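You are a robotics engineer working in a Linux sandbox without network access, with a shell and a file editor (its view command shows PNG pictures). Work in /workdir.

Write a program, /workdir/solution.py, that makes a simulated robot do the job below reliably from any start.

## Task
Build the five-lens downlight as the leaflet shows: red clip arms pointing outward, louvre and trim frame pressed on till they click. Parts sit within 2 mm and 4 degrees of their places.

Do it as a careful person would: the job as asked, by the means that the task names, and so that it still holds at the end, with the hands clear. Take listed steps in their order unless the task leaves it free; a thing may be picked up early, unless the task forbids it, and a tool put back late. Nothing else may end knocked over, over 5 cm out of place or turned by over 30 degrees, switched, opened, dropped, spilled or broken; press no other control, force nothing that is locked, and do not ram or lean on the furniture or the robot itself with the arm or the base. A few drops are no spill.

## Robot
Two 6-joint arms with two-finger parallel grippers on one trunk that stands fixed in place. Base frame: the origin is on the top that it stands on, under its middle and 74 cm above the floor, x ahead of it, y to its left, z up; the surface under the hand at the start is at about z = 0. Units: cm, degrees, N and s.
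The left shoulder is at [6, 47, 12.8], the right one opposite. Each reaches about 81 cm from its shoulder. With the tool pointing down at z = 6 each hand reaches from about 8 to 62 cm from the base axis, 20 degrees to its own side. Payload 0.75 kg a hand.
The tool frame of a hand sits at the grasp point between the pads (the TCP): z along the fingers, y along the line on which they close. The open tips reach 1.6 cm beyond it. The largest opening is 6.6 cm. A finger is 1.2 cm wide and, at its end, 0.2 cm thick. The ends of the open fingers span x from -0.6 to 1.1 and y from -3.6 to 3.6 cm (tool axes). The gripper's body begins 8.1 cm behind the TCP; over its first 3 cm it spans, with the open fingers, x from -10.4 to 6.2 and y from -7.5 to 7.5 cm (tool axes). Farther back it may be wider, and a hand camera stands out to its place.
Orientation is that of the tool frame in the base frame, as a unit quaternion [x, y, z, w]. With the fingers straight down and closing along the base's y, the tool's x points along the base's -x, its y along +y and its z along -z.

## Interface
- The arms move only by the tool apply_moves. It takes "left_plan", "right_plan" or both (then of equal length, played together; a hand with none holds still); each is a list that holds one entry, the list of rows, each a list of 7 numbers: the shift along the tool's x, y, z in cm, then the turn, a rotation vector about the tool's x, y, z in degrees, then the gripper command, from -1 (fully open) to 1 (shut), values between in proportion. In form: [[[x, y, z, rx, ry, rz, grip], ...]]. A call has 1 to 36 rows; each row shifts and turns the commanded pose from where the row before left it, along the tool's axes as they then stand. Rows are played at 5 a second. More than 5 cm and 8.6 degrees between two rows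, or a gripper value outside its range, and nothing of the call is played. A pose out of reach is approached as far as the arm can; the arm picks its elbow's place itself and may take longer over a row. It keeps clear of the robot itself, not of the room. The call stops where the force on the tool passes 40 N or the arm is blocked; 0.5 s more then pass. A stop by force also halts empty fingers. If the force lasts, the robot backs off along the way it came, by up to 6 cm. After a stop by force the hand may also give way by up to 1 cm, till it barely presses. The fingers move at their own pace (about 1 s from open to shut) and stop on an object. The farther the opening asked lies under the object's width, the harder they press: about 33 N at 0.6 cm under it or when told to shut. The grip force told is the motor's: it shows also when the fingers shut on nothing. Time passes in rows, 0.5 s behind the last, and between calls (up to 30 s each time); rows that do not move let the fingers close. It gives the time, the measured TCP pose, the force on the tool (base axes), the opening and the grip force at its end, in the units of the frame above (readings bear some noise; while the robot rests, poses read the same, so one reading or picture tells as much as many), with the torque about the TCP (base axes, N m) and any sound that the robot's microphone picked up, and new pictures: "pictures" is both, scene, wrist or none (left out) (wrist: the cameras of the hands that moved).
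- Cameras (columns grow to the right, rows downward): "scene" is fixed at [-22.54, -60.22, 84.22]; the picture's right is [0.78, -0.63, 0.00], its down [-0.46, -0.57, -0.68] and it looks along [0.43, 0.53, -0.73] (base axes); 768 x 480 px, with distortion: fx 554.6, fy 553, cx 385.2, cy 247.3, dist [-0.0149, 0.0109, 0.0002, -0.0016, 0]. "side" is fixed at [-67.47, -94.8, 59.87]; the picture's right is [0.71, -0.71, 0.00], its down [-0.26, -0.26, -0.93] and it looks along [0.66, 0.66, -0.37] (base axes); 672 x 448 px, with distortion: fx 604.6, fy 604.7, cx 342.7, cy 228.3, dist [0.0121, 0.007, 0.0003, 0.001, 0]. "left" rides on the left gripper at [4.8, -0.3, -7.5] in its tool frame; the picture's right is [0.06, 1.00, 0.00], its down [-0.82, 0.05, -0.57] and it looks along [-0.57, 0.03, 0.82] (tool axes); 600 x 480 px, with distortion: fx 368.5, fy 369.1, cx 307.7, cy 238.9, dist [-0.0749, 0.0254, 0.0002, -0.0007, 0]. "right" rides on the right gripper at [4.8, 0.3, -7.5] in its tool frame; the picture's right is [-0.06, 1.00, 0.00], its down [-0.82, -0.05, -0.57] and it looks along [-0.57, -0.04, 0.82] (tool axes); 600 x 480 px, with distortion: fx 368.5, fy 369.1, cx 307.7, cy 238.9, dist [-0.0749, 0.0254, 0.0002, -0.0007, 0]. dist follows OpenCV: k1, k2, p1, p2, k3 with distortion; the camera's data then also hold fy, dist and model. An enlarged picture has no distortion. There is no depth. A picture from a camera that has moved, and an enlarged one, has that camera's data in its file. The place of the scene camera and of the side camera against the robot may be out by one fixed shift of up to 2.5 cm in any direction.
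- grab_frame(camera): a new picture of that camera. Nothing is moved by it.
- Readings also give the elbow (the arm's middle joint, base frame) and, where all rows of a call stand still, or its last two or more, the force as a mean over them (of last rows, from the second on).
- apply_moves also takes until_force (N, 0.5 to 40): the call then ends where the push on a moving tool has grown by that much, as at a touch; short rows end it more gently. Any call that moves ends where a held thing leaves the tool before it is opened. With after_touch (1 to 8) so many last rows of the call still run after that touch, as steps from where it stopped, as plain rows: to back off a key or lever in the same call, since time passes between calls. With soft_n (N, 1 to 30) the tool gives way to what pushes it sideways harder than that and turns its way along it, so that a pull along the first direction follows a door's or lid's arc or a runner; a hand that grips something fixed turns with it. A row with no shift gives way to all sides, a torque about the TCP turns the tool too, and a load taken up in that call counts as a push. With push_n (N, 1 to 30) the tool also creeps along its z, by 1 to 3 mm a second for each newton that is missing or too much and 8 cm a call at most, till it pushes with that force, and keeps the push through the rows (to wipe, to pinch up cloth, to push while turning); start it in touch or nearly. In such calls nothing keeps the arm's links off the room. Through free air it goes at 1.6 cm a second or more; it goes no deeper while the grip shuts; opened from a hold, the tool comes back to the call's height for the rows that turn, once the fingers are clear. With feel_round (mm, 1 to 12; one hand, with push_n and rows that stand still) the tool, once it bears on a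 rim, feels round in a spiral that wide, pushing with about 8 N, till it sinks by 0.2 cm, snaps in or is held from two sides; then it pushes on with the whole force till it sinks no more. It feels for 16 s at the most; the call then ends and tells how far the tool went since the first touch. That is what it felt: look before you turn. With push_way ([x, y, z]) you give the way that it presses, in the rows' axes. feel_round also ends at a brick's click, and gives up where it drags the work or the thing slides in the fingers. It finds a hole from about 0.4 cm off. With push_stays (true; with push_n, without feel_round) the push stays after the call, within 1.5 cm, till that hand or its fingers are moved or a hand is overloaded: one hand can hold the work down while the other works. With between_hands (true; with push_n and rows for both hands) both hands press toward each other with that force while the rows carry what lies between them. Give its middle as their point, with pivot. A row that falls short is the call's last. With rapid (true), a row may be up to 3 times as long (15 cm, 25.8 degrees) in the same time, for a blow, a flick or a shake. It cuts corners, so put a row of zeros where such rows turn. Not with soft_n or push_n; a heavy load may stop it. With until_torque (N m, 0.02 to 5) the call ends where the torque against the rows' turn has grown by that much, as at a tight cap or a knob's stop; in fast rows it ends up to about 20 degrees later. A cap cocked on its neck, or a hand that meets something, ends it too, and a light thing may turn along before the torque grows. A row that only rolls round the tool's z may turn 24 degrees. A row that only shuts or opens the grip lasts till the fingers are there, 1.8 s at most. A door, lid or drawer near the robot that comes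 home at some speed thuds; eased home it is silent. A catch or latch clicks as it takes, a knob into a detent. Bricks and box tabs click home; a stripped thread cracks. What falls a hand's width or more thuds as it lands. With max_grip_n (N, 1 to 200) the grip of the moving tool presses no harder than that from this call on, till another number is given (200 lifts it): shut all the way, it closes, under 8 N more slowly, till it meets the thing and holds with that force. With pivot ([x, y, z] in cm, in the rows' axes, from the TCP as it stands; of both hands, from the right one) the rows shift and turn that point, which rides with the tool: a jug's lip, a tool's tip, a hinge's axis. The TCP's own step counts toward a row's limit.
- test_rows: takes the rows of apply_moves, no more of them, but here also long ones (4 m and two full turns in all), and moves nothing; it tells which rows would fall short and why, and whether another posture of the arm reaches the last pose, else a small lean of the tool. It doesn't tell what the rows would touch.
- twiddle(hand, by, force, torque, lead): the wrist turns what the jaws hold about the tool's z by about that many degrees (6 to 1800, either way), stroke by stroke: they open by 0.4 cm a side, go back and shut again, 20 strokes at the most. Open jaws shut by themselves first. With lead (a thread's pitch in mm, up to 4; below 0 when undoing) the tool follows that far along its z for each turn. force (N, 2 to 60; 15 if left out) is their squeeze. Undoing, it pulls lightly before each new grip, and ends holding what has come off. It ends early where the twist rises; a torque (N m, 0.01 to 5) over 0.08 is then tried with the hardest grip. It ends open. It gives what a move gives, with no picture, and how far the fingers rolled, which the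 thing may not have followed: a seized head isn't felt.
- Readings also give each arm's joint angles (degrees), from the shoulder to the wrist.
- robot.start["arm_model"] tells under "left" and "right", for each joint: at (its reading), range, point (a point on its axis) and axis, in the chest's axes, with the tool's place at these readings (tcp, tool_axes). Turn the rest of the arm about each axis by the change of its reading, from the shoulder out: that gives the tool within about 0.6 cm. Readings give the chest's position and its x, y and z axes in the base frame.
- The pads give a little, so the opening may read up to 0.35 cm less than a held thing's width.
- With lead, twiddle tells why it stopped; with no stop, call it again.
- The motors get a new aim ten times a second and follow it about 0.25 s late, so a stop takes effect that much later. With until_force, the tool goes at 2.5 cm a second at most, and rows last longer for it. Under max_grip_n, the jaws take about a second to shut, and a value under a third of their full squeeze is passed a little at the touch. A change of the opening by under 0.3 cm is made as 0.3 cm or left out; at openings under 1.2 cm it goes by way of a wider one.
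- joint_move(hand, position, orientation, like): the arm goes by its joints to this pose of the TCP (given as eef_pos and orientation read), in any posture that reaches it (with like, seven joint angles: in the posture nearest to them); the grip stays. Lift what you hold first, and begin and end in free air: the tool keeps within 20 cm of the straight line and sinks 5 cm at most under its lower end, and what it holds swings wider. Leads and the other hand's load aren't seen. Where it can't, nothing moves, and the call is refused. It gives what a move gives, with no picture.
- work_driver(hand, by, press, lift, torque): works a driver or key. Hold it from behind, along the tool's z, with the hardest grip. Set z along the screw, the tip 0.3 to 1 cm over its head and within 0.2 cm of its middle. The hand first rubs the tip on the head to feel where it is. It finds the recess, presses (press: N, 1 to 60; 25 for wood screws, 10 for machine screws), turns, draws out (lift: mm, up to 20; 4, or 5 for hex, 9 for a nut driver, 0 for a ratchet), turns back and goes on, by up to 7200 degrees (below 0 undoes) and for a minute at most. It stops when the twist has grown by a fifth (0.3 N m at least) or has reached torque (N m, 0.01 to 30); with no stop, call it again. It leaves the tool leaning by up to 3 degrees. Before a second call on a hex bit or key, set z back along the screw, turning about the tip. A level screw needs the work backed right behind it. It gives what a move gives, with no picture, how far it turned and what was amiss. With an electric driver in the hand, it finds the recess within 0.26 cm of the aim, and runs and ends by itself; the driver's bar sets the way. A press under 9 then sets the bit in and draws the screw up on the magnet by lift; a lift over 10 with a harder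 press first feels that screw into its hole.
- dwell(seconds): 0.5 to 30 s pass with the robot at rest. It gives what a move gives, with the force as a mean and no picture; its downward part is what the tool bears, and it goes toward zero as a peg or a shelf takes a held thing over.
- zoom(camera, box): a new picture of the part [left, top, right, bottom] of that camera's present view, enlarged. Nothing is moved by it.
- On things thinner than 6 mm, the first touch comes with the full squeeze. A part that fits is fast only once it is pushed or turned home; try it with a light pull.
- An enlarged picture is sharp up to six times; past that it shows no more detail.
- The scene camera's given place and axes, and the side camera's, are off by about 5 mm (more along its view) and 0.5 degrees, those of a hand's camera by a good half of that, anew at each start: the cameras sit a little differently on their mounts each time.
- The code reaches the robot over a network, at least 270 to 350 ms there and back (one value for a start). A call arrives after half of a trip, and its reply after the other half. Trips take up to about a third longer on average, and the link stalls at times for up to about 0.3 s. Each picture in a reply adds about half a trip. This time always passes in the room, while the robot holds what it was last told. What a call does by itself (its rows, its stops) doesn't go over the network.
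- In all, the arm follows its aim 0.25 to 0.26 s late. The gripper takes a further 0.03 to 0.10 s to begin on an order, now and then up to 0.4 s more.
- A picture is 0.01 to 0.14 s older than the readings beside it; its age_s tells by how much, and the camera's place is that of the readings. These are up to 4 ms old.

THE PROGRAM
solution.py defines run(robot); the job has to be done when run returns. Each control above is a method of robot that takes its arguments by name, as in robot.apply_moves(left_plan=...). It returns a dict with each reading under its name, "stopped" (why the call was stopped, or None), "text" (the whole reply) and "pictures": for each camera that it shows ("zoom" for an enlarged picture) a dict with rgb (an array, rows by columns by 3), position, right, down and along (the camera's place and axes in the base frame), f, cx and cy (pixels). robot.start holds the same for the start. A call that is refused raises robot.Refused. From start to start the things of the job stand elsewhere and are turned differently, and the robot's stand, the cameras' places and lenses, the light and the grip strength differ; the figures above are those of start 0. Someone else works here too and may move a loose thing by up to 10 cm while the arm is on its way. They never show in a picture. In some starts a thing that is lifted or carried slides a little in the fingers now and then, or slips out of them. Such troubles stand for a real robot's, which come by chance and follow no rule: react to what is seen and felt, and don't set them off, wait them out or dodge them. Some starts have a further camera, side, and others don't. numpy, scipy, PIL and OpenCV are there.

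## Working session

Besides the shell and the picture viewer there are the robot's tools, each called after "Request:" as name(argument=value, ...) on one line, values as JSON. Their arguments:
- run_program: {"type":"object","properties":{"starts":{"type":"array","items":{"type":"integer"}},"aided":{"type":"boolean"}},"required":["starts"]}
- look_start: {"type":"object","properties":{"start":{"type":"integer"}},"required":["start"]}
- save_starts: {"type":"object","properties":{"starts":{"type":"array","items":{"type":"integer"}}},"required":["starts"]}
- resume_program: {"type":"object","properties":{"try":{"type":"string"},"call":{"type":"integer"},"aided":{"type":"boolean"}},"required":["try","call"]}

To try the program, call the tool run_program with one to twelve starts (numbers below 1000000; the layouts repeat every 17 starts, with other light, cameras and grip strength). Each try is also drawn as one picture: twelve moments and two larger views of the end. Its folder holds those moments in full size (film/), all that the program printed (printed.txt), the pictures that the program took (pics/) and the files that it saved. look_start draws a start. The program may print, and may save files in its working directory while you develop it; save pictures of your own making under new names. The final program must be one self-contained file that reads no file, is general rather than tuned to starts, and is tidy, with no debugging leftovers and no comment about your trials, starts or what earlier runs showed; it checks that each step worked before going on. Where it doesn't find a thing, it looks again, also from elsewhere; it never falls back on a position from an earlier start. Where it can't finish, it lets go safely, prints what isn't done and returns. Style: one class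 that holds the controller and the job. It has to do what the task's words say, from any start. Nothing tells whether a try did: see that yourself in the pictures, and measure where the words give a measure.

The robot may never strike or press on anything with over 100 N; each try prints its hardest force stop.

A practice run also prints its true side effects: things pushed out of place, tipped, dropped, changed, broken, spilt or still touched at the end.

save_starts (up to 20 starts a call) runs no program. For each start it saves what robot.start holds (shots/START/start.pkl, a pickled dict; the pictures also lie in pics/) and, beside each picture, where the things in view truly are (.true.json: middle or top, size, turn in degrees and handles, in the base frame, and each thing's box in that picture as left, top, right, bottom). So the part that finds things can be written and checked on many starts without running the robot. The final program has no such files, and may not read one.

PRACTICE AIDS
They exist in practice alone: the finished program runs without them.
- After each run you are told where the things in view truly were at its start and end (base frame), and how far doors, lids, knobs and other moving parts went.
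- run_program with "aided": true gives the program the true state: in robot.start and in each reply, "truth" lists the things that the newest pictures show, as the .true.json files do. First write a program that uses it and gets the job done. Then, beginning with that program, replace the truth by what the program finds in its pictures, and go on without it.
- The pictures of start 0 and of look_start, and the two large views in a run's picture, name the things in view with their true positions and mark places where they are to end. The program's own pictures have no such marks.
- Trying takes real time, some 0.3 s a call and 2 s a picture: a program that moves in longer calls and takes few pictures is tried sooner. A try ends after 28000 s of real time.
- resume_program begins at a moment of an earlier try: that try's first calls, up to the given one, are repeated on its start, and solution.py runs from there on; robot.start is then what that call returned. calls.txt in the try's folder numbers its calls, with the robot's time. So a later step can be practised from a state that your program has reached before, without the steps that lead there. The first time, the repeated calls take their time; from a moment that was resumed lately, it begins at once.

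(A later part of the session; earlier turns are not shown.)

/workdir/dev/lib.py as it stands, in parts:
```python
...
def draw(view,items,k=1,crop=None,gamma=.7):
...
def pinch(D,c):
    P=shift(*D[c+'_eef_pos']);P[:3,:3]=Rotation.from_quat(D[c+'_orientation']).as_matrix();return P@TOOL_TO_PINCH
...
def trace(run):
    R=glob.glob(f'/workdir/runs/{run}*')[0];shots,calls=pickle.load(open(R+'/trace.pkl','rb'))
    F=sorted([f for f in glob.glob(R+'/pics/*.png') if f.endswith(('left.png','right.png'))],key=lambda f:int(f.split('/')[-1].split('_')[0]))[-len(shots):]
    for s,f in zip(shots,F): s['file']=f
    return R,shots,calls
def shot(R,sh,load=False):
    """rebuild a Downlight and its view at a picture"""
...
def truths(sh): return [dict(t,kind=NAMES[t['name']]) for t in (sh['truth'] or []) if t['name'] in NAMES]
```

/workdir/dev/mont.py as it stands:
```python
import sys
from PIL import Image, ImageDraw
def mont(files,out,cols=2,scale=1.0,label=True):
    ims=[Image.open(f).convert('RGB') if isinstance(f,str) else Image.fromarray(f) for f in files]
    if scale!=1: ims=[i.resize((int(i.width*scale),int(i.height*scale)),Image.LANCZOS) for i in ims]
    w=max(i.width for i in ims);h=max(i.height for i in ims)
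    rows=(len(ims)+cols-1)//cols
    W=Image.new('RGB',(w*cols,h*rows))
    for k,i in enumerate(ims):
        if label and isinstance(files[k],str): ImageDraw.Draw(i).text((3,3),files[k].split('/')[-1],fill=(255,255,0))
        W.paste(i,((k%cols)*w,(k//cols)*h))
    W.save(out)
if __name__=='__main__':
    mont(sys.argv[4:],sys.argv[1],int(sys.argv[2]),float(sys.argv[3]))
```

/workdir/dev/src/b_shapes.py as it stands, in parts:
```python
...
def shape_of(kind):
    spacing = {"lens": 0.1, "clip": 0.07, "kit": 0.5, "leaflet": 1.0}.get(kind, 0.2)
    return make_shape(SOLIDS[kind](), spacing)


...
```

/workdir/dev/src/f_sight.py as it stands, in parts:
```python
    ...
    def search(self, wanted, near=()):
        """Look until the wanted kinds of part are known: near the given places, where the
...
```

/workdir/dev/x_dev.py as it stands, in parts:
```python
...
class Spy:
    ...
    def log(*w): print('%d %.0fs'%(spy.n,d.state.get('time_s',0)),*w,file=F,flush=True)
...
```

View /workdir/v/a.png

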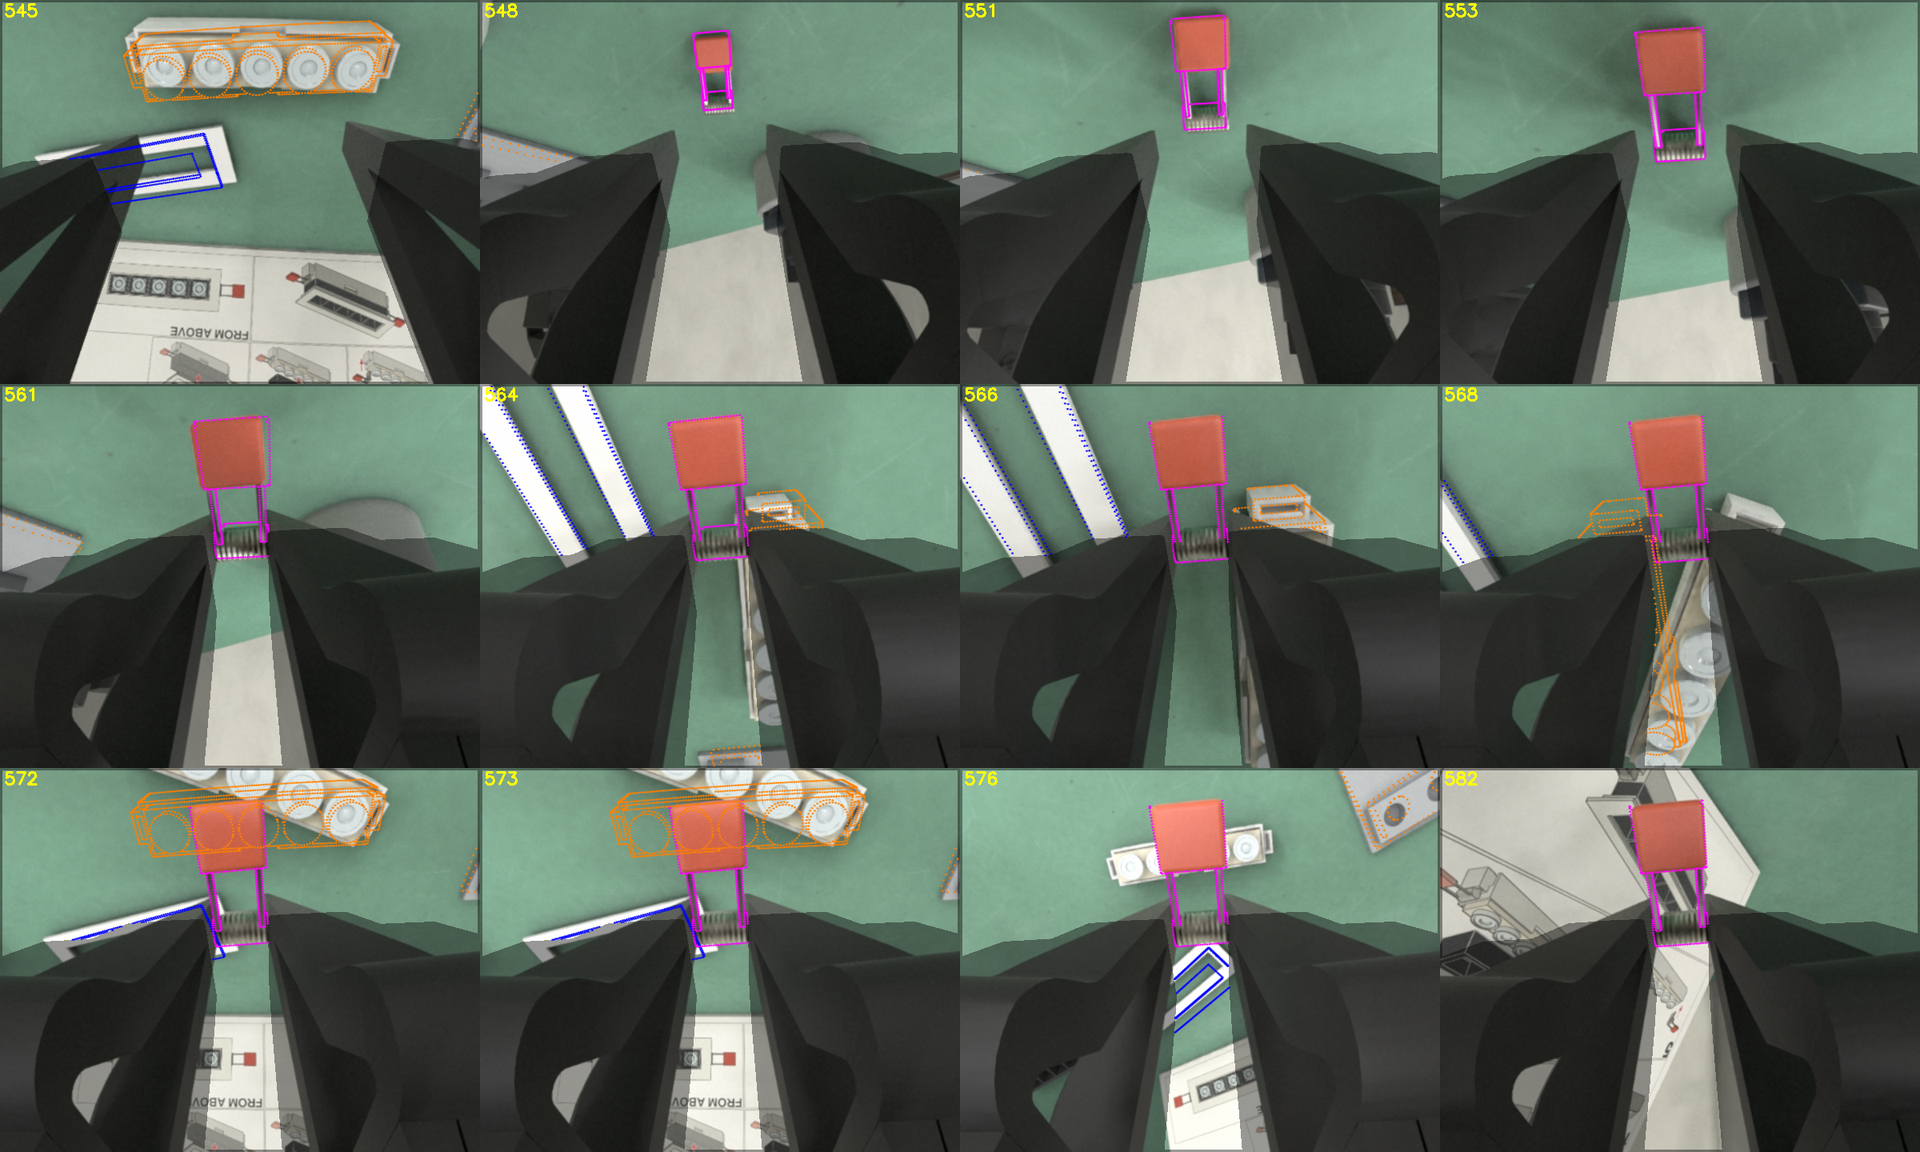

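```bash
cd /workdir && cat > dev/t_hold.py <<'E'
import re,glob,sys,numpy as np
np.set_printoptions(precision=2,suppress=True,linewidth=170)
rows={}
for f in sum([glob.glob(f'runs/{a}*/log.txt') for a in sys.argv[1:]],[]):
    L=open(f).read().split('\n');kind=None;first=False
    for l,nx in zip(L,L[1:]):
        m=re.search(r'track (\w+)',l)
        if ' grasp ' in l: first=True;kind=None
        if m and first: kind=m[1]
        if ' hold ' in l:
            v=np.array(re.findall(r'-?\d+\.\d*',l.split('hold')[1]),float)
            if not first and 'lowered' not in nx: rows.setdefault(kind,[]).append((f[5:16],l.split()[0],v))
            first=False
for k,r in rows.items():
    d=np.array([x[2][1]-x[2][0] for x in r]);print(k,len(r),'>.03',(d>.025).sum(),'>.08',(d>.08).sum(),'>.12',(d>.12).sum(),'>.2',(d>.2).sum())
    for x in r:
        if x[2][1]-x[2][0]>(.1 if k!='lens' else .2): print('   ',*x)
E
python3 dev/t_hold.py 026 029 | cut -c1-120
```

```text
body 12 >.03 2 >.08 1 >.12 1 >.2 1
    026_start27 89 [ 0.2   0.7   0.06  0.01 -0.15  0.13  0.12 -0.17]
board 57 >.03 2 >.08 1 >.12 1 >.2 1
    029_start40 96 [ 0.15  0.72 -0.01 -0.01 -0.28  0.14  0.36 -0.05]
carrier 59 >.03 5 >.08 2 >.12 2 >.2 2
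    029_start34 182 [ 0.23  0.89  0.03 -0.01 -0.21 -0.07 -2.5   0.26]
    029_start40 182 [ 0.19  0.83  0.01 -0.   -0.15 -0.22 -0.12 -0.07]
lens 281 >.03 120 >.08 49 >.12 27 >.2 11
    026_start18 376 [ 0.41  0.68 -0.04 -0.    0.01 -0.01  0.02 -0.  ]
    026_start18 403 [ 0.3   0.53  0.07 -0.   -0.   -0.   -0.01 -0.  ]
    026_start30 264 [ 0.16  0.62 -0.   -0.02 -0.15  0.    0.01  0.  ]
    026_start30 393 [ 0.58  0.84 -0.   -0.   -0.14 -0.   -0.   -0.  ]
    029_start42 376 [ 0.22  0.65  0.03 -0.02 -0.08 -0.    0.01  0.  ]
    029_start42 808 [ 0.3   0.53 -0.01 -0.02 -0.12  0.    0.   -0.  ]
    029_start34 411 [ 0.42  0.67 -0.01  0.02 -0.08  0.    0.01  0.  ]
    029_start45 405 [ 0.34  0.65 -0.04 -0.01  0.    0.01  0.02 -0.  ]
    029_start40 346 [ 0.36  0.65 -0.07  0.01 -0.27 -0.    0.01  0.  ]
    029_start37 464 [ 0.32  0.64 -0.05  0.    0.09  0.    0.   -0.  ]
    029_start37 481 [ 0.32  0.6  -0.05 -0.01 -0.14  0.   -0.    0.  ]
clip 116 >.03 54 >.08 13 >.12 6 >.2 2
    026_start26 658 [ 0.49  0.63 -0.08  0.01  0.14  0.23  5.75 -0.14]
    026_start26 706 [ 0.57  0.67  0.   -0.01  0.13 -0.2   1.99  0.39]
    026_start30 523 [ 0.51  0.63 -0.   -0.01  0.13 -0.55  1.77  0.13]
    026_start27 503 [ 0.35  0.64  0.04  0.02  0.06  0.19  3.26 -1.23]
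    029_start34 702 [ 0.51  0.64 -0.07 -0.    0.14 -0.28  5.23  0.12]
    029_start45 546 [ 0.56  0.7  -0.05 -0.01  0.17  0.07  4.06  0.23]
    029_start50 735 [ 0.32  0.69 -0.01  0.01 -0.    0.17 -0.36 -1.56]
    029_start50 838 [  0.52   0.68   0.15   0.    -0.4    0.27 -10.58   0.24]
louvre 44 >.03 3 >.08 3 >.12 3 >.2 3
    026_start30 653 [ 0.1   0.85  0.01 -0.02 -0.3  -0.85 -0.08 -0.11]
    026_start27 683 [ 0.12  0.82  0.01 -0.02 -0.3  -0.84 -0.16 -0.34]
    029_start40 675 [ 0.17  0.89 -0.   -0.   -0.22 -0.1  -0.11  0.15]
trim 46 >.03 8 >.08 2 >.12 1 >.2 0
    029_start37 740 [ 0.61  0.74 -0.11  0.01  0.01  1.18 -0.01  0.  ]
```

```bash
cd /workdir && python3 dev/t_place.py lens 029_start34 029_start37 029_start40 029_start42 029_start45 029_start49 029_start50 2>&1 | tail -40; grep -v "hold\|press" runs/029_start42/log.txt | sed -n '/^4[5-9][0-9] /,$p' | head -110
```

```text
34 304 r entry [ 0.04 -0.2   1.9   5.  ] zerr 0.19 max xy 0.25 end [ 0.01 -0.06  0.8   4.  ] bel [0.01 0.03 0.52] n 5 ih 0.49
34 384 l entry [-0.22  0.01  1.7   2.  ] zerr 0.20 max xy 0.32 end [-0.19 -0.12  0.6   2.  ] bel [0.03 0.08 0.44] n 5 ih 0.70
34 426 l entry [-0.14  0.03  1.6   2.  ] zerr 0.13 max xy 0.35 end [-0.14  0.03  0.8   2.  ] bel [ 0.04 -0.01  0.72] n 3 ih 0.49
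34 477 l entry [-0.24  0.03  1.6   3.  ] zerr 0.03 max xy 0.24 end [-0.02  0.01  0.6   3.  ] bel [-0.04  0.02  0.59] n 5 ih 0.70
34 520 l entry [-0.07  0.04  1.7   3.  ] zerr 0.10 max xy 0.13 end [-0.07  0.04  0.6   3.  ] bel [0.03 0.02 0.52] n 6 ih 0.76
37 241 l entry [-0.1  0.   1.6  1. ] zerr 0.15 max xy 0.20 end [-0.1 -0.1  0.5  1. ] bel [0.04 0.04 0.45] n 5 ih 0.66
37 291 l entry [-0.1  0.   1.8  2. ] zerr 0.20 max xy 0.22 end [-0.2 -0.1  0.8  2. ] bel [ 0.07 -0.03  0.57] n 4 ih 0.55
37 335 l entry [-0.1  0.   1.7  3. ] zerr 0.08 max xy 0.22 end [ 0.1 -0.1  0.6  3. ] bel [-0.09  0.03  0.5 ] n 6 ih 0.66
37 415 l entry [-0.  -0.1  1.7  2. ] zerr 0.21 max xy 0.14 end [-0.  -0.1  0.7  3. ] bel [ 0.01 -0.03  0.49] n 4 ih 0.64
37 485 l entry [ 0.  -0.2  1.9  4. ] zerr 0.25 max xy 0.20 end [0.  0.  0.8 5. ] bel [0.04 0.1  0.58] n 4 ih 0.86
40 252 l entry [-0.2   0.19  1.6   3.  ] zerr 0.18 max xy 0.40 end [-0.4  -0.01  0.9   3.  ] bel [0.21 0.08 0.64] n 7 ih 0.52
40 301 l entry [-0.    0.05  1.8   2.  ] zerr 0.16 max xy 0.15 end [0.1  0.05 0.7  3.  ] bel [0.06 0.   0.47] n 4 ih 0.79
40 350 l entry [-0.1  0.1  1.6  1. ] zerr 0.06 max xy 0.28 end [-0.   0.1  0.6  0. ] bel [-0.07 -0.01  0.53] n 4 ih 0.67
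40 396 l entry [0.1  0.05 1.7  2.  ] zerr 0.17 max xy 0.25 end [0.1  0.05 0.8  1.  ] bel [0.   0.01 0.64] n 5 ih 0.50
40 446 l entry [0.3  0.01 1.6  2.  ] zerr 0.21 max xy 0.41 end [ 0.1  -0.09  0.9   2.  ] bel [-0.06 -0.07  0.75] n 4 ih 0.57
42 248 l entry [-0.05  0.02  1.7   2.  ] zerr 0.16 max xy 0.25 end [-0.05  0.02  0.7   2.  ] bel [0.03 0.03 0.52] n 5 ih 0.79
42 293 l entry [0.09 0.12 1.8  1.  ] zerr 0.26 max xy 0.16 end [0.01 0.05 0.8  2.  ] bel [-0.05  0.03  0.57] n 4 ih 0.68
42 348 l entry [ 0.07 -0.07  1.7   1.  ] zerr 0.24 max xy 0.22 end [-0.14  0.    0.6   0.  ] bel [-0.21  0.03  0.4 ] n 8 ih 0.60
42 445 r entry [0.06 0.02 1.8  3.  ] zerr 0.28 max xy 0.23 end [ 0.2  -0.12  0.8   2.  ] bel [ 0.07 -0.1   0.51] n 4 ih 0.50
42 516 l entry [-1.23  0.14  2.1   6.  ] zerr 0.64 max xy 1.31 end [-1.16 -0.07  1.3   6.  ] bel [-0.01  0.2   0.61] n 9 ih 1.13
42 823 r entry [ 0.11 -0.1   1.8  36.  ] zerr 0.31 max xy 0.35 end [ 0.11 -0.1   0.9  36.  ] bel [-0.07  0.04  0.57] n 6 ih 0.65
42 874 r entry [-0.03 -0.24  1.8   1.  ] zerr 0.26 max xy 0.38 end [-0.1  -0.02  0.9   1.  ] bel [-0.02  0.04  0.65] n 7 ih 0.73
45 243 r entry [0.1 0.  1.6 1. ] zerr 0.07 max xy 0.36 end [0.1 0.  0.5 1. ] bel [ 0.01 -0.    0.43] n 6 ih 0.69
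45 325 l entry [ 0.2  -0.01  1.7   2.  ] zerr 0.20 max xy 0.32 end [ 0.3  -0.11  0.7   2.  ] bel [ 0.07 -0.07  0.42] n 4 ih 0.61
45 375 l entry [-0.2  -0.15  1.7   2.  ] zerr 0.29 max xy 0.25 end [-0.1  -0.05  0.8   2.  ] bel [0.09 0.08 0.58] n 4 ih 0.62
45 453 r entry [-0.   -0.05  1.6   3.  ] zerr 0.13 max xy 0.18 end [0.1  0.05 0.8  2.  ] bel [-0.09 -0.04  0.69] n 4 ih 0.56
45 500 r entry [ 0.1 -0.   1.6  2. ] zerr 0.09 max xy 0.32 end [ 0.1 -0.   0.7  2. ] bel [ 0.01 -0.02  0.61] n 4 ih 0.56
49 285 l entry [-0.04  0.09  1.5   2.  ] zerr 0.22 max xy 0.10 end [-0.09 -0.04  0.7   2.  ] bel [-0.01  0.12  0.53] n 3 ih 0.66
49 334 l entry [-0.14  0.2   1.7   1.  ] zerr 0.16 max xy 0.25 end [-0.1   0.11  0.7   1.  ] bel [0.02 0.01 0.46] n 7 ih 0.55
49 379 l entry [-0.07  0.03  1.7   2.  ] zerr 0.19 max xy 0.08 end [-0.07  0.03  0.7   2.  ] bel [ 0.02 -0.05  0.45] n 5 ih 0.70
49 428 r entry [-0.1  -0.03  1.6   2.  ] zerr 0.17 max xy 0.30 end [-0.1  -0.03  0.9   2.  ] bel [-0.03  0.02  0.65] n 5 ih 0.49
49 484 l entry [-0.08 -0.06  1.7   3.  ] zerr 0.26 max xy 0.34 end [-0.16  0.13  0.8   3.  ] bel [-0.03 -0.    0.56] n 7 ih 0.62
50 297 r entry [-0.11 -0.02  1.7   3.  ] zerr 0.18 max xy 0.23 end [-0.11  0.08  0.8   3.  ] bel [-0.01 -0.01  0.62] n 4 ih 0.58
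50 348 l entry [-0.09  0.03  1.9   3.  ] zerr 0.29 max xy 0.20 end [-0.19 -0.06  0.9   3.  ] bel [0.07 0.04 0.72] n 5 ih 0.60
50 396 l entry [-0.09  0.02  1.7   2.  ] zerr 0.21 max xy 0.19 end [ 0.   -0.09  0.7   2.  ] bel [-0.05  0.12  0.47] n 8 ih 0.62
50 482 r entry [-0.21  0.    1.6   1.  ] zerr 0.17 max xy 0.42 end [-0.21  0.    0.7   1.  ] bel [ 0.02 -0.02  0.45] n 7 ih 0.62
50 533 l entry [-0.1   0.01  1.7   2.  ] zerr 0.20 max xy 0.20 end [-0.11 -0.09  0.7   2.  ] bel [0.04 0.09 0.52] n 6 ih 0.61
451 851s inspect 0.77
451 851s judge lens 0.71 1.0 [-0.06 -0.01 -0.04  0.05 -0.07 -0.  ]
451 851s    wedged 0.26
451 851s == add lens
469 903s fetch lens left 9.8 [26.24 35.27  0.35]
472 919s   track body 0.7 [ 1.4   0.61  0.13 -0.34  0.1  -1.87]
475 926s   track lens 0.84 [ 0.08 -0.09  0.07  1.8  -0.81 -0.05]
476 926s grasp [-0.26  0.    0.86  0.   30.    0.  ]
481 937s   track lens 0.81 [ 0.06  0.08 -0.01  1.78 -0.68  2.21]
486 943s   track lens 0.69 [-0.13  0.04 -0.1   1.1   1.49  0.06]
494 955s in hand [-0.27  0.    0.71 -0.01 29.73 -0.  ] 2.23
497 963s   track body 0.74 [ 0.04  0.05  0.09  0.64 -0.22  0.29]
499 966s   track body 0.7 [ 0.16  0.08 -0.15  0.19 -0.86 -0.66]
502 972s   track body 0.79 [-0.19  0.    0.13 -0.62  0.87  0.06]
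502 972s two sides [-0.19  0.    0.13 -0.62  0.87  0.06]
507 980s entry [-0.02 -0.01 -1.46  0.13 -0.25 -0.01]
516 992s lowered [-0.01  0.2   0.61  0.41 -0.4  -0.03]
522 1004s inspect 0.64
522 1004s judge lens 0.71 1.0 [-0.01 -0.03 -0.04  0.14 -0.01  0.  ]
522 1004s    wedged 0.28
522 1004s judge lens 0.79 1.0 [ 0.02  0.01 -0.07 -0.14  0.05  0.  ]
522 1004s    wedged 0.27
522 1004s judge lens 0.65 1.0 [-0.01  0.01 -0.07  0.1  -0.01  0.  ]
522 1004s    wedged 0.31
522 1004s judge lens 0.36 1.0 [-0.03 -0.07  0.08  0.07 -0.    0.  ]
522 1004s    wedged 0.41
522 1004s judge lens 0.25 1.0 [ 0.06  0.1   0.09 -0.09  0.03 -0.  ]
522 1004s    wedged 0.29
525 1011s inspect 0.68
525 1011s judge lens 0.42 1.0 [ 0.07 -0.02  0.08  0.02  0.06 -0.  ]
525 1011s    wedged 0.44
525 1011s judge lens 0.2 1.0 [-0.    0.07  0.08 -0.06 -0.01  0.  ]
525 1011s    wedged 0.45
525 1011s SETBACK the lens does not sit right
525 1011s == add lens
528 1017s inspect 0.63
528 1017s judge lens 0.34 1.0 [-0.05 -0.08  0.09  0.07 -0.01  0.  ]
528 1017s    wedged 0.39
528 1017s judge lens 0.26 1.0 [-0.04 -0.1   0.09  0.09 -0.02  0.  ]
528 1017s    wedged 0.32
531 1022s inspect 0.68
531 1022s judge lens 0.49 1.0 [ 0.07 -0.02  0.08  0.02  0.05  0.  ]
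531 1022s    wedged 0.44
531 1022s judge lens 0.2 1.0 [-0.   -0.07  0.08  0.07  0.01  0.  ]
531 1022s    wedged 0.42
595 1215s SETBACK no lens was found
595 1215s == add lens
600 1233s inspect 0.64
600 1233s judge lens 0.45 1.0 [-0.05  0.04 -0.04 -0.05 -0.03  0.01]
600 1233s    wedged 0.45
600 1233s judge lens 0.24 1.0 [-0.05 -0.09  0.09  0.08 -0.03  0.  ]
600 1233s    wedged 0.29
603 1239s inspect 0.68
603 1239s judge lens 0.48 1.0 [ 0.08 -0.02  0.08  0.04  0.07  0.  ]
603 1239s    wedged 0.43
603 1239s judge lens 0.23 1.0 [-0.05 -0.11  0.07  0.08 -0.03  0.  ]
603 1239s    wedged 0.43
667 1426s SETBACK no lens was found
667 1426s == add lens
672 1442s inspect 0.63
672 1442s judge lens 0.42 1.0 [-0.04  0.03 -0.05 -0.03 -0.02  0.  ]
672 1442s    wedged 0.39
672 1442s judge lens 0.28 1.0 [-0.01 -0.08  0.09  0.07 -0.01 -0.  ]
672 1442s    wedged 0.31
675 1448s inspect 0.69
675 1448s judge lens 0.46 1.0 [ 0.08 -0.02  0.09  0.02  0.04  0.  ]
675 1448s    wedged 0.45
675 1448s judge lens 0.22 1.0 [-0.01 -0.08  0.08  0.08 -0.01  0.  ]
675 1448s    wedged 0.45
740 1639s SETBACK no lens was found
766 1718s == add lens
769 1731s inspect 0.63
769 1731s judge lens 0.4 1.0 [-0.01  0.04 -0.04 -0.04  0.01  0.  ]
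769 1731s    wedged 0.37
769 1731s judge lens 0.26 1.0 [-0.05 -0.1   0.08  0.09 -0.03 -0.  ]
769 1731s    wedged 0.35
772 1736s inspect 0.68
772 1736s judge lens 0.44 1.0 [ 0.08 -0.02  0.09  0.02  0.06  0.  ]
772 1736s    wedged 0.49
772 1736s judge lens 0.23 1.0 [-0.04 -0.1   0.08  0.08 -0.03  0.  ]
772 1736s    wedged 0.44
772 1736s fetch lens right 12.6 [31.91 -4.61  2.99]
777 1749s   track body 0.67 [-1.47 -0.67 -0.01  0.38  0.62  0.88]
780 1755s   track lens 0.51 [ 0.43  0.65  0.25 -0.57  0.04 -1.83]
781 1755s grasp [-0.26  0.    0.86  0.   30.    0.  ]
785 1765s   track lens 0.41 [ 0.53 -0.09  0.59 -0.88  0.56  2.04]
785 1765s SETBACK the lens is not where it was
786 1767s == add lens
786 1767s fetch lens right 7.5 [31.56 -5.19  3.44]
789 1776s   track lens 0.74 [-0.13  0.04  0.3   0.21 -0.74  1.87]
790 1776s grasp [  0.26   0.     0.86   0.   -30.     0.  ]
793 1786s   track lens 0.82 [ 0.09  0.05 -0.17  0.61 -0.08 -1.99]
795 1789s   track lens 0.63 [ 0.08 -0.01 -0.14  0.25  0.11  0.28]
803 1801s in hand [  0.18  -0.03   0.65  -0.   -29.63  -0.  ] 2.23
806 1805s   track body 0.64 [-0.01 -0.02 -0.01 -0.09  0.81 -0.04]
808 1808s   track body 0.67 [-0.01 -0.01  0.06 -0.51 -0.33  0.14]
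810 1812s   track body 0.72 [-0.01  0.1  -0.08  1.58 -0.77 -0.42]
810 1812s two sides [-0.01  0.1  -0.08  1.58 -0.77 -0.42]
817 1822s entry [ 0.03 -0.02 -1.49 -0.17 -0.18  0.15]
823 1829s lowered [-0.07  0.04  0.57 -0.01  0.1   0.02]
829 1841s inspect 0.61
829 1841s judge lens 0.37 1.0 [-0.05  0.07  0.07 -0.07 -0.05  0.  ]
829 1841s    wedged 0.69
832 1845s inspect 0.59
832 1845s judge lens 0.5 1.0 [ 0.03  0.1   0.1  -0.07  0.03 -0.  ]
832 1845s    wedged 0.85
832 1845s SETBACK the lens does not sit right
832 1845s == add lens
832 1845s fetch lens right 9.1 [34.   -6.57  2.69]
835 1852s   track lens 0.77 [ 0.04  0.24  0.2  -0.26 -0.08 -0.03]
```

```bash
cd /workdir && sed -n '/^476 /,/^522 /p' runs/029_start42/log.txt | grep hold; python3 -c "
exec(open('dev/lib.py').read())
R,S,C=trace('029_start42')
ns=[s['n'] for s in S if 480<s['n']<526];print(ns)
ims=[]
for s,nx in zip(S,S[1:]):
  if s['n'] in ns:
    d,v,p=shot(R,s,True);h=[t for t in nx['things'] if t['held']] or [t for t in s['things'] if t['held']]
    im=draw(v,[(shape_of('lens'),s['pose']@h[0]['in_hand'])] if h else [],2)
    im=im[100:600,350:850].copy() if s['n']<520 else im[:500,300:800].copy();cv2.putText(im,str(s['n']),(5,20),0,.7,(255,255,0),2);ims.append(im)
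    print(s['n'],[(t['centre'],t['tilt']) for t in truths(s) if t['kind']=='lens' and abs(t['centre'][2]-3.1)>.15])
mont(ims,'v/a.png',4,.9)
"
```

```text
494 955s   hold 0.38 0.38 [ 0.   -0.   -0.    0.01  0.   -0.  ]
497 963s   hold 0.31 0.45 [-1.02  0.2  -0.43  0.01  0.   -0.  ]
499 966s   hold 0.45 0.45 [ 0.  0. -0. -0.  0. -0.]
502 972s   hold 0.44 0.44 [-0.  0.  0.  0. -0. -0.]
507 980s   hold 0.45 0.45 [ 0.  0. -0. -0.  0. -0.]
516 992s   hold 0.51 0.51 [ 0. -0. -0.  0. -0. -0.]
[481, 486, 494, 497, 499, 502, 507, 516, 522, 525]
481 [([25.4, 36.0, 0.9], 56)]
486 [([25.4, 36.0, 0.9], 56)]
494 [([24.8, 36.0, 5.9], 56)]
497 [([31.2, -8.8, 8.5], 6)]
499 [([30.5, -8.3, 6.5], 6)]
502 [([36.0, -3.0, 6.9], 6)]
507 [([33.3, -5.7, 5.2], 6)]
516 [([31.8, -4.5, 3.8], 53), ([33.2, -5.9, 4.4], 6)]
522 [([31.8, -4.5, 3.8], 53), ([33.2, -5.9, 4.1], 0)]
525 [([31.8, -4.5, 3.8], 53), ([33.2, -5.9, 4.1], 0)]
```

View /workdir/v/a.png

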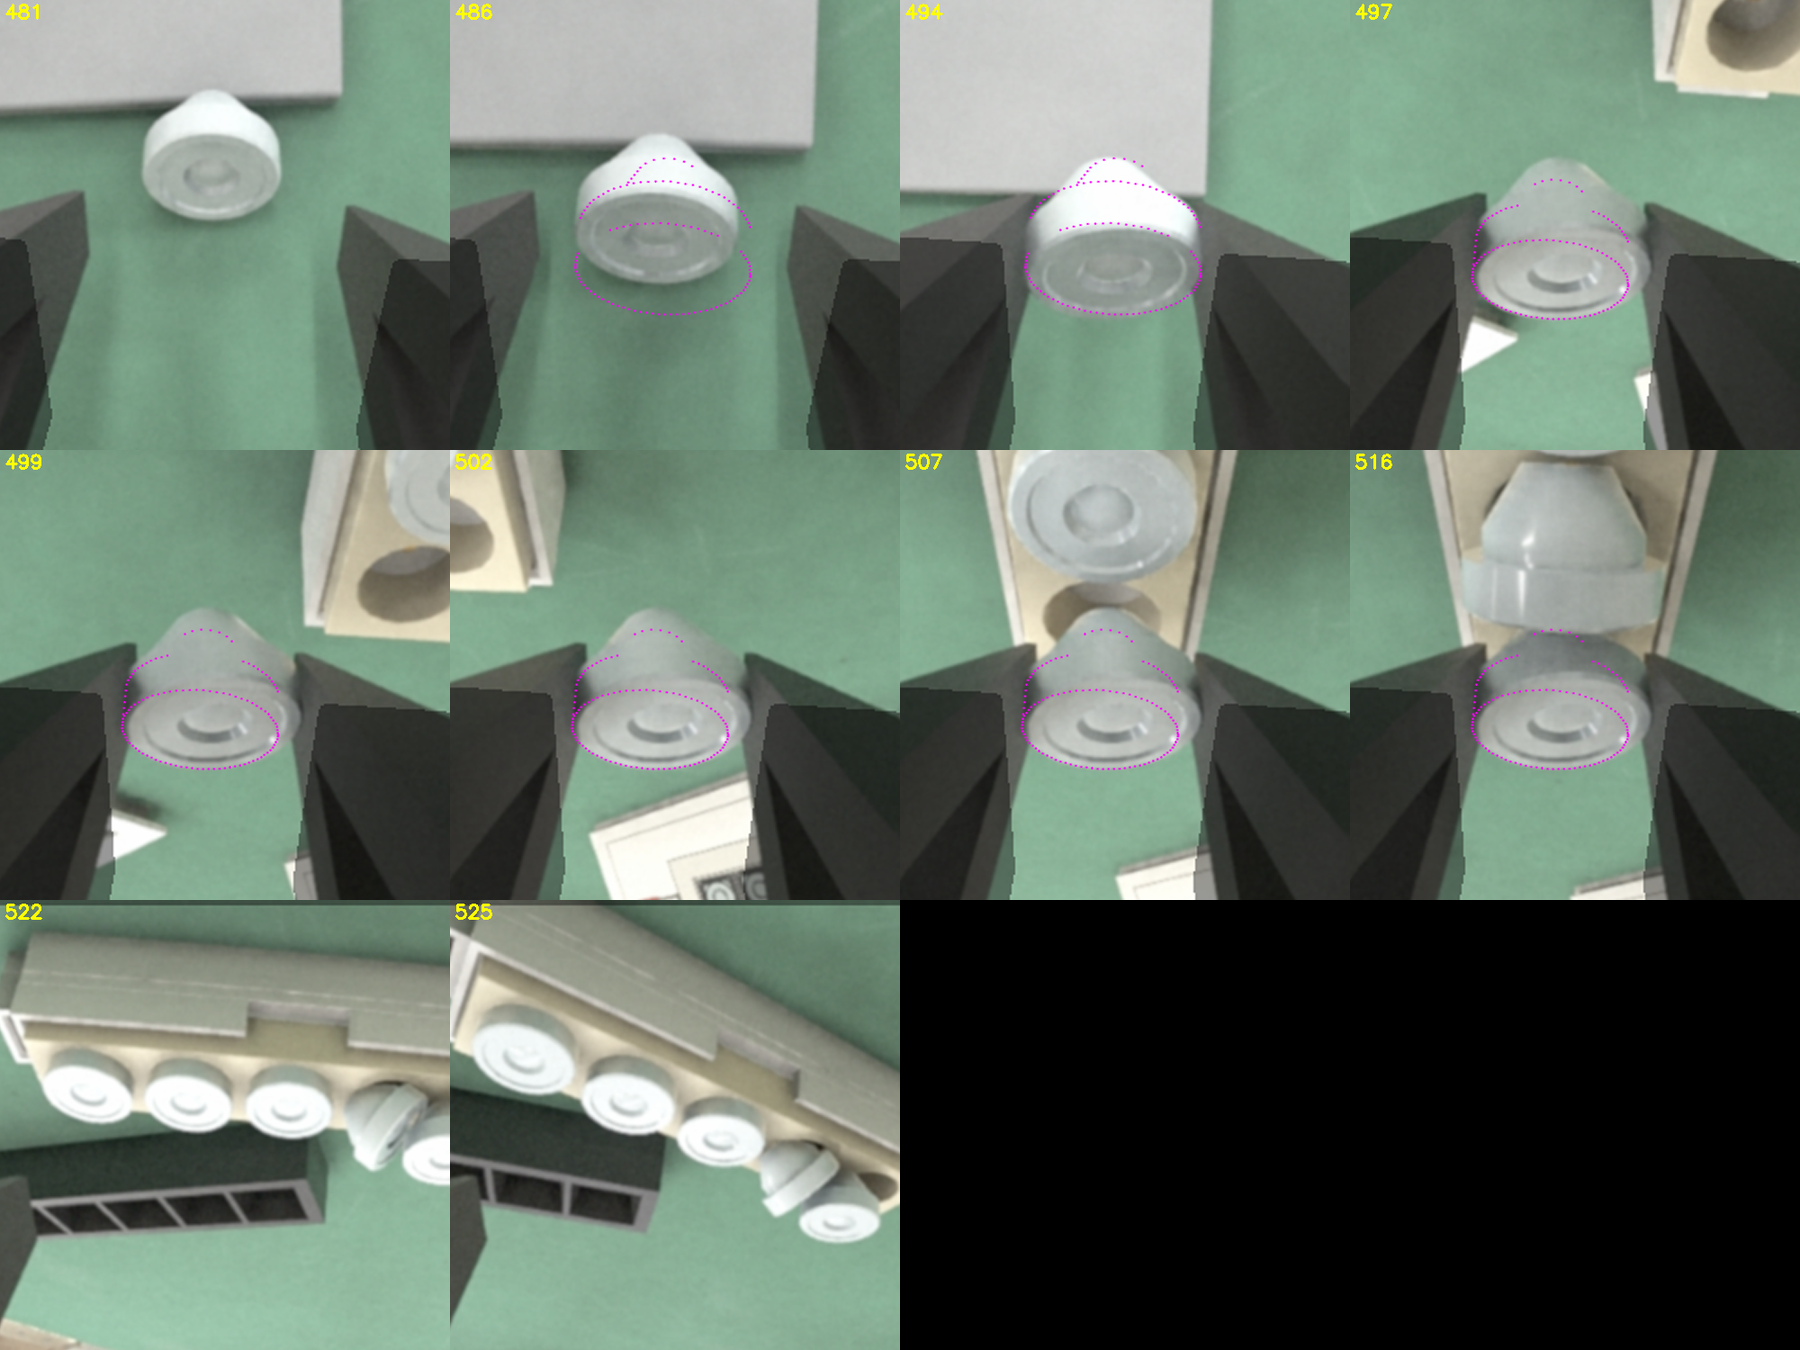

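```bash
cd /workdir && grep -v "press" runs/029_start48/log.txt | sed -n '/== add carrier/,$p' | head -40; python3 -c "
exec(open('dev/lib.py').read())
R,S,C=trace('029_start48')
last=None
for n,k,o,a in C:
  c=[(t['centre'],t['yaw']) for t in o.get('truth') or [] if 'carrier' in t['name']]
  if c and c!=last: print(n,c,pinch(o,'right')[:3,3] if 'right_eef_pos' in o else '');last=c
"; for s in 34 40 45; do grep -B7 -A3 SETBACK runs/029_start$s/log.txt | cut -c1-130; echo; done; grep -B7 -A3 "board did" runs/029_start42/log.txt
```

```text
126 288s == add carrier
126 288s fetch carrier right 49.3 [  2.93 -15.68  -0.02]
131 299s   track carrier 0.55 [-1.01 -0.36 -0.06  0.04  0.87 -2.15]
132 299s grasp [ -5.63   0.     0.31   0.   -20.     0.  ]
134 306s   track carrier 0.49 [-0.02  0.    0.04 -0.13 -0.71 -0.22]
137 310s   track carrier 0.47 [-0.02  0.02  0.01  0.23 -0.32 -0.13]
146 323s SETBACK the fingers missed the carrier
147 325s == add carrier
147 325s fetch carrier right 49.0 [  3.76 -14.81  -0.05]
151 333s grasp [ 5.55  0.    0.35  0.   30.    0.  ]
155 341s   track carrier 0.37 [-0.04  1.01  0.05 -0.37 -0.35  1.51]
155 341s SETBACK the carrier is not where it was
156 344s == add carrier
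156 344s fetch carrier right 58.3 [  1.11 -15.72  -0.05]
159 348s SETBACK the carrier cannot be gripped as planned
160 356s == add carrier
160 356s fetch carrier left inf [ -7.18 -17.38  -0.04]
222 518s SETBACK the carrier is out of reach
248 607s == add carrier
248 607s fetch carrier left inf [ -7.07 -17.67  -0.08]
312 802s SETBACK the carrier is out of reach
312 802s == add carrier
312 802s fetch carrier left inf [ -6.98 -17.77  -0.1 ]
374 1004s SETBACK the carrier is out of reach
374 1004s == add carrier
374 1004s fetch carrier left inf [ -7.09 -17.87  -0.12]
436 1190s SETBACK the carrier is out of reach
438 1200s cpu 526
1 [([2.0, -16.0, 0.7], 18.0)] [33.41 -9.87 23.02]
152 [([-6.1, -17.7, 0.7], 20.0)] [  8.25 -13.56   2.49]
111 268s entry [-0.02  0.03 -1.61  0.46  0.26  0.01]
119 279s   hold 0.74 0.74 [-0. -0. -0.  0.  0.  0.]
119 279s lowered [-0.02 -0.01  0.53 -0.14  0.13 -0.08]
125 291s inspect 0.79
125 291s judge board 0.86 1.0 [-0.    0.   -0.01 -0.14  0.09  0.2 ]
125 291s == add carrier
125 291s fetch carrier right 49.7 [ -2.77 -23.77  -0.12]
143 328s SETBACK there is no way to the carrier
144 333s == add carrier
144 333s fetch carrier right 70.3 [ -2.39 -23.57  -0.02]
147 341s   track carrier 0.93 [ 0.03  0.13 -0.   -0.27 -0.21  0.13]

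34 110s site (array([31.,  0.]), np.float64(59.99999999999999)) []
39 151s   track body 0.81 [ 0.38  1.75 -0.46  0.39  0.34  3.23]
43 162s grasp [0.   0.   0.55 0.   0.   0.  ]
48 173s   track body 0.12 [ 0.23 -0.28  0.08 -2.72  2.1   1.32]
48 173s SETBACK the body is not where it was
49 176s site None []
49 176s == add board
49 176s fetch board left 4.3 [30.59 26.02  1.88]
--
598 1234s two sides [ 0.01  0.01 -0.02  0.82  0.05 -0.  ]
605 1245s   hold 0.62 0.72 [-0.01  0.01  0.13  0.62  2.15 -0.09]
608 1249s   hold 0.63 0.7 [ 0.06  0.   -0.2  -0.04 -5.13 -0.13]
611 1255s   hold 0.61 0.7 [-0.   -0.01  0.03 -0.74  0.4  -0.01]
611 1255s entry [ 0.02 -0.05 -1.92 -0.57 -0.85 -0.  ]
618 1265s   hold 0.31 0.65 [ 0.   -0.   -0.07 -0.42  3.02 -1.32]
618 1265s lowered [ 0.05  0.01  1.23 -0.75  3.39 -1.33]
619 1269s SETBACK the clip did not go in
620 1271s == add clip
620 1271s in hand [ 0.15 -0.02 -0.35 -0.45 -3.65 -0.12] 1.49
623 1275s   hold 0.58 0.58 [ 0.    0.    0.   -0.   -0.    0.02]

152 364s   hold 0.86 0.86 [-0.    0.   -0.    0.   -0.02  0.02]
152 364s   track body 0.79 [-0.24 -0.01  0.11 -0.32 -0.37 -0.53]
152 364s two sides [-0.24 -0.01  0.11 -0.32 -0.37 -0.53]
159 375s   hold 0.64 0.67 [ 0.02  0.02  0.04  0.53 -0.25  0.14]
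159 375s entry [-0.07 -0.08 -1.51 -0.49 -0.22 -0.11]
167 388s   hold 0.32 0.71 [-0.05 -0.    0.03  0.12  4.33  0.16]
167 388s lowered [-0.14  0.04  0.41  0.22  3.83  0.06]
168 393s SETBACK the carrier did not go in
169 395s == add carrier
169 395s in hand [  0.24  -0.03   0.13  -0.08 -14.92   0.01] 2.58
172 398s   hold 0.76 0.8 [-0.02 -0.01 -0.05 -0.3   0.37 -0.  ]
--
711 1409s press 16 [ 0.01 -0.09 -0.04 -0.8  -0.55  0.95] [-4.9, -2.7, 18.0]
712 1409s REPLY None ['heard: snap']
712 1411s press 18 [-0.02 -0.07 -0.16 -0.81 -0.9   1.17] [-0.3, 5.2, 19.7]
719 1424s inspect 0.6
719 1424s judge louvre 0.77 1.0 [ 0.   -0.    0.   -0.12 -0.19  0.18]
719 1424s == add trim
719 1424s fetch trim left inf [46.35 11.76  0.68]
794 1638s SETBACK the trim is out of reach
794 1638s == add trim
794 1638s fetch trim right 4.7 [ 53.51 -38.46   0.03]
798 1648s grasp [  0.14   0.     0.27   0.   -10.     0.  ]
--
820 1690s   hold 0.76 0.76 [ 0.    0.    0.    0.01 -0.01  0.02]
820 1690s   track body 0.64 [-0.04  0.01  0.04  0.02  0.15 -0.92]
820 1690s two sides [-0.04  0.01  0.04  0.02  0.15 -0.92]
831 1706s   hold 0.78 0.78 [-0.   -0.   -0.    0.01  0.01  0.  ]
831 1706s entry [-0.    0.02 -1.39  0.17 -0.27 -0.05]
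837 1714s   hold 0.75 0.75 [-0.   -0.    0.01  0.01  0.03 -0.  ]
837 1714s lowered [-0.09  0.22  0.95  0.38  0.42  0.06]
838 1717s SETBACK the trim did not go in
839 1718s == add trim
839 1718s in hand [ 0.16 -0.02  0.19 -0.09 -9.97 -0.15] 5.31
842 1722s   hold 0.73 0.73 [ 0.01 -0.   -0.    0.   -0.1  -0.01]

93 240s   hold 0.81 0.81 [ 0.    0.    0.   -0.    0.    0.01]
93 240s   track body 0.74 [-0.08  0.03  0.04  0.44  0.19 -0.17]
93 240s two sides [-0.08  0.03  0.04  0.44  0.19 -0.17]
105 255s   hold 0.75 0.75 [ 0. -0. -0. -0.  0. -0.]
105 255s entry [-0.04  0.01 -1.69  0.08  0.07  0.08]
113 265s   hold 0.45 0.73 [-0.    0.   -0.01  0.12  2.87  0.11]
113 265s lowered [-0.23  0.07  0.67  0.26  3.58  0.4 ]
114 268s SETBACK the board did not go in
115 270s == add board
115 270s in hand [ 0.26  0.   -0.63  0.62 -3.89 -0.32] 2.48
118 273s   hold 0.8 0.8 [0. 0. 0. 0. 0. 0.]
```

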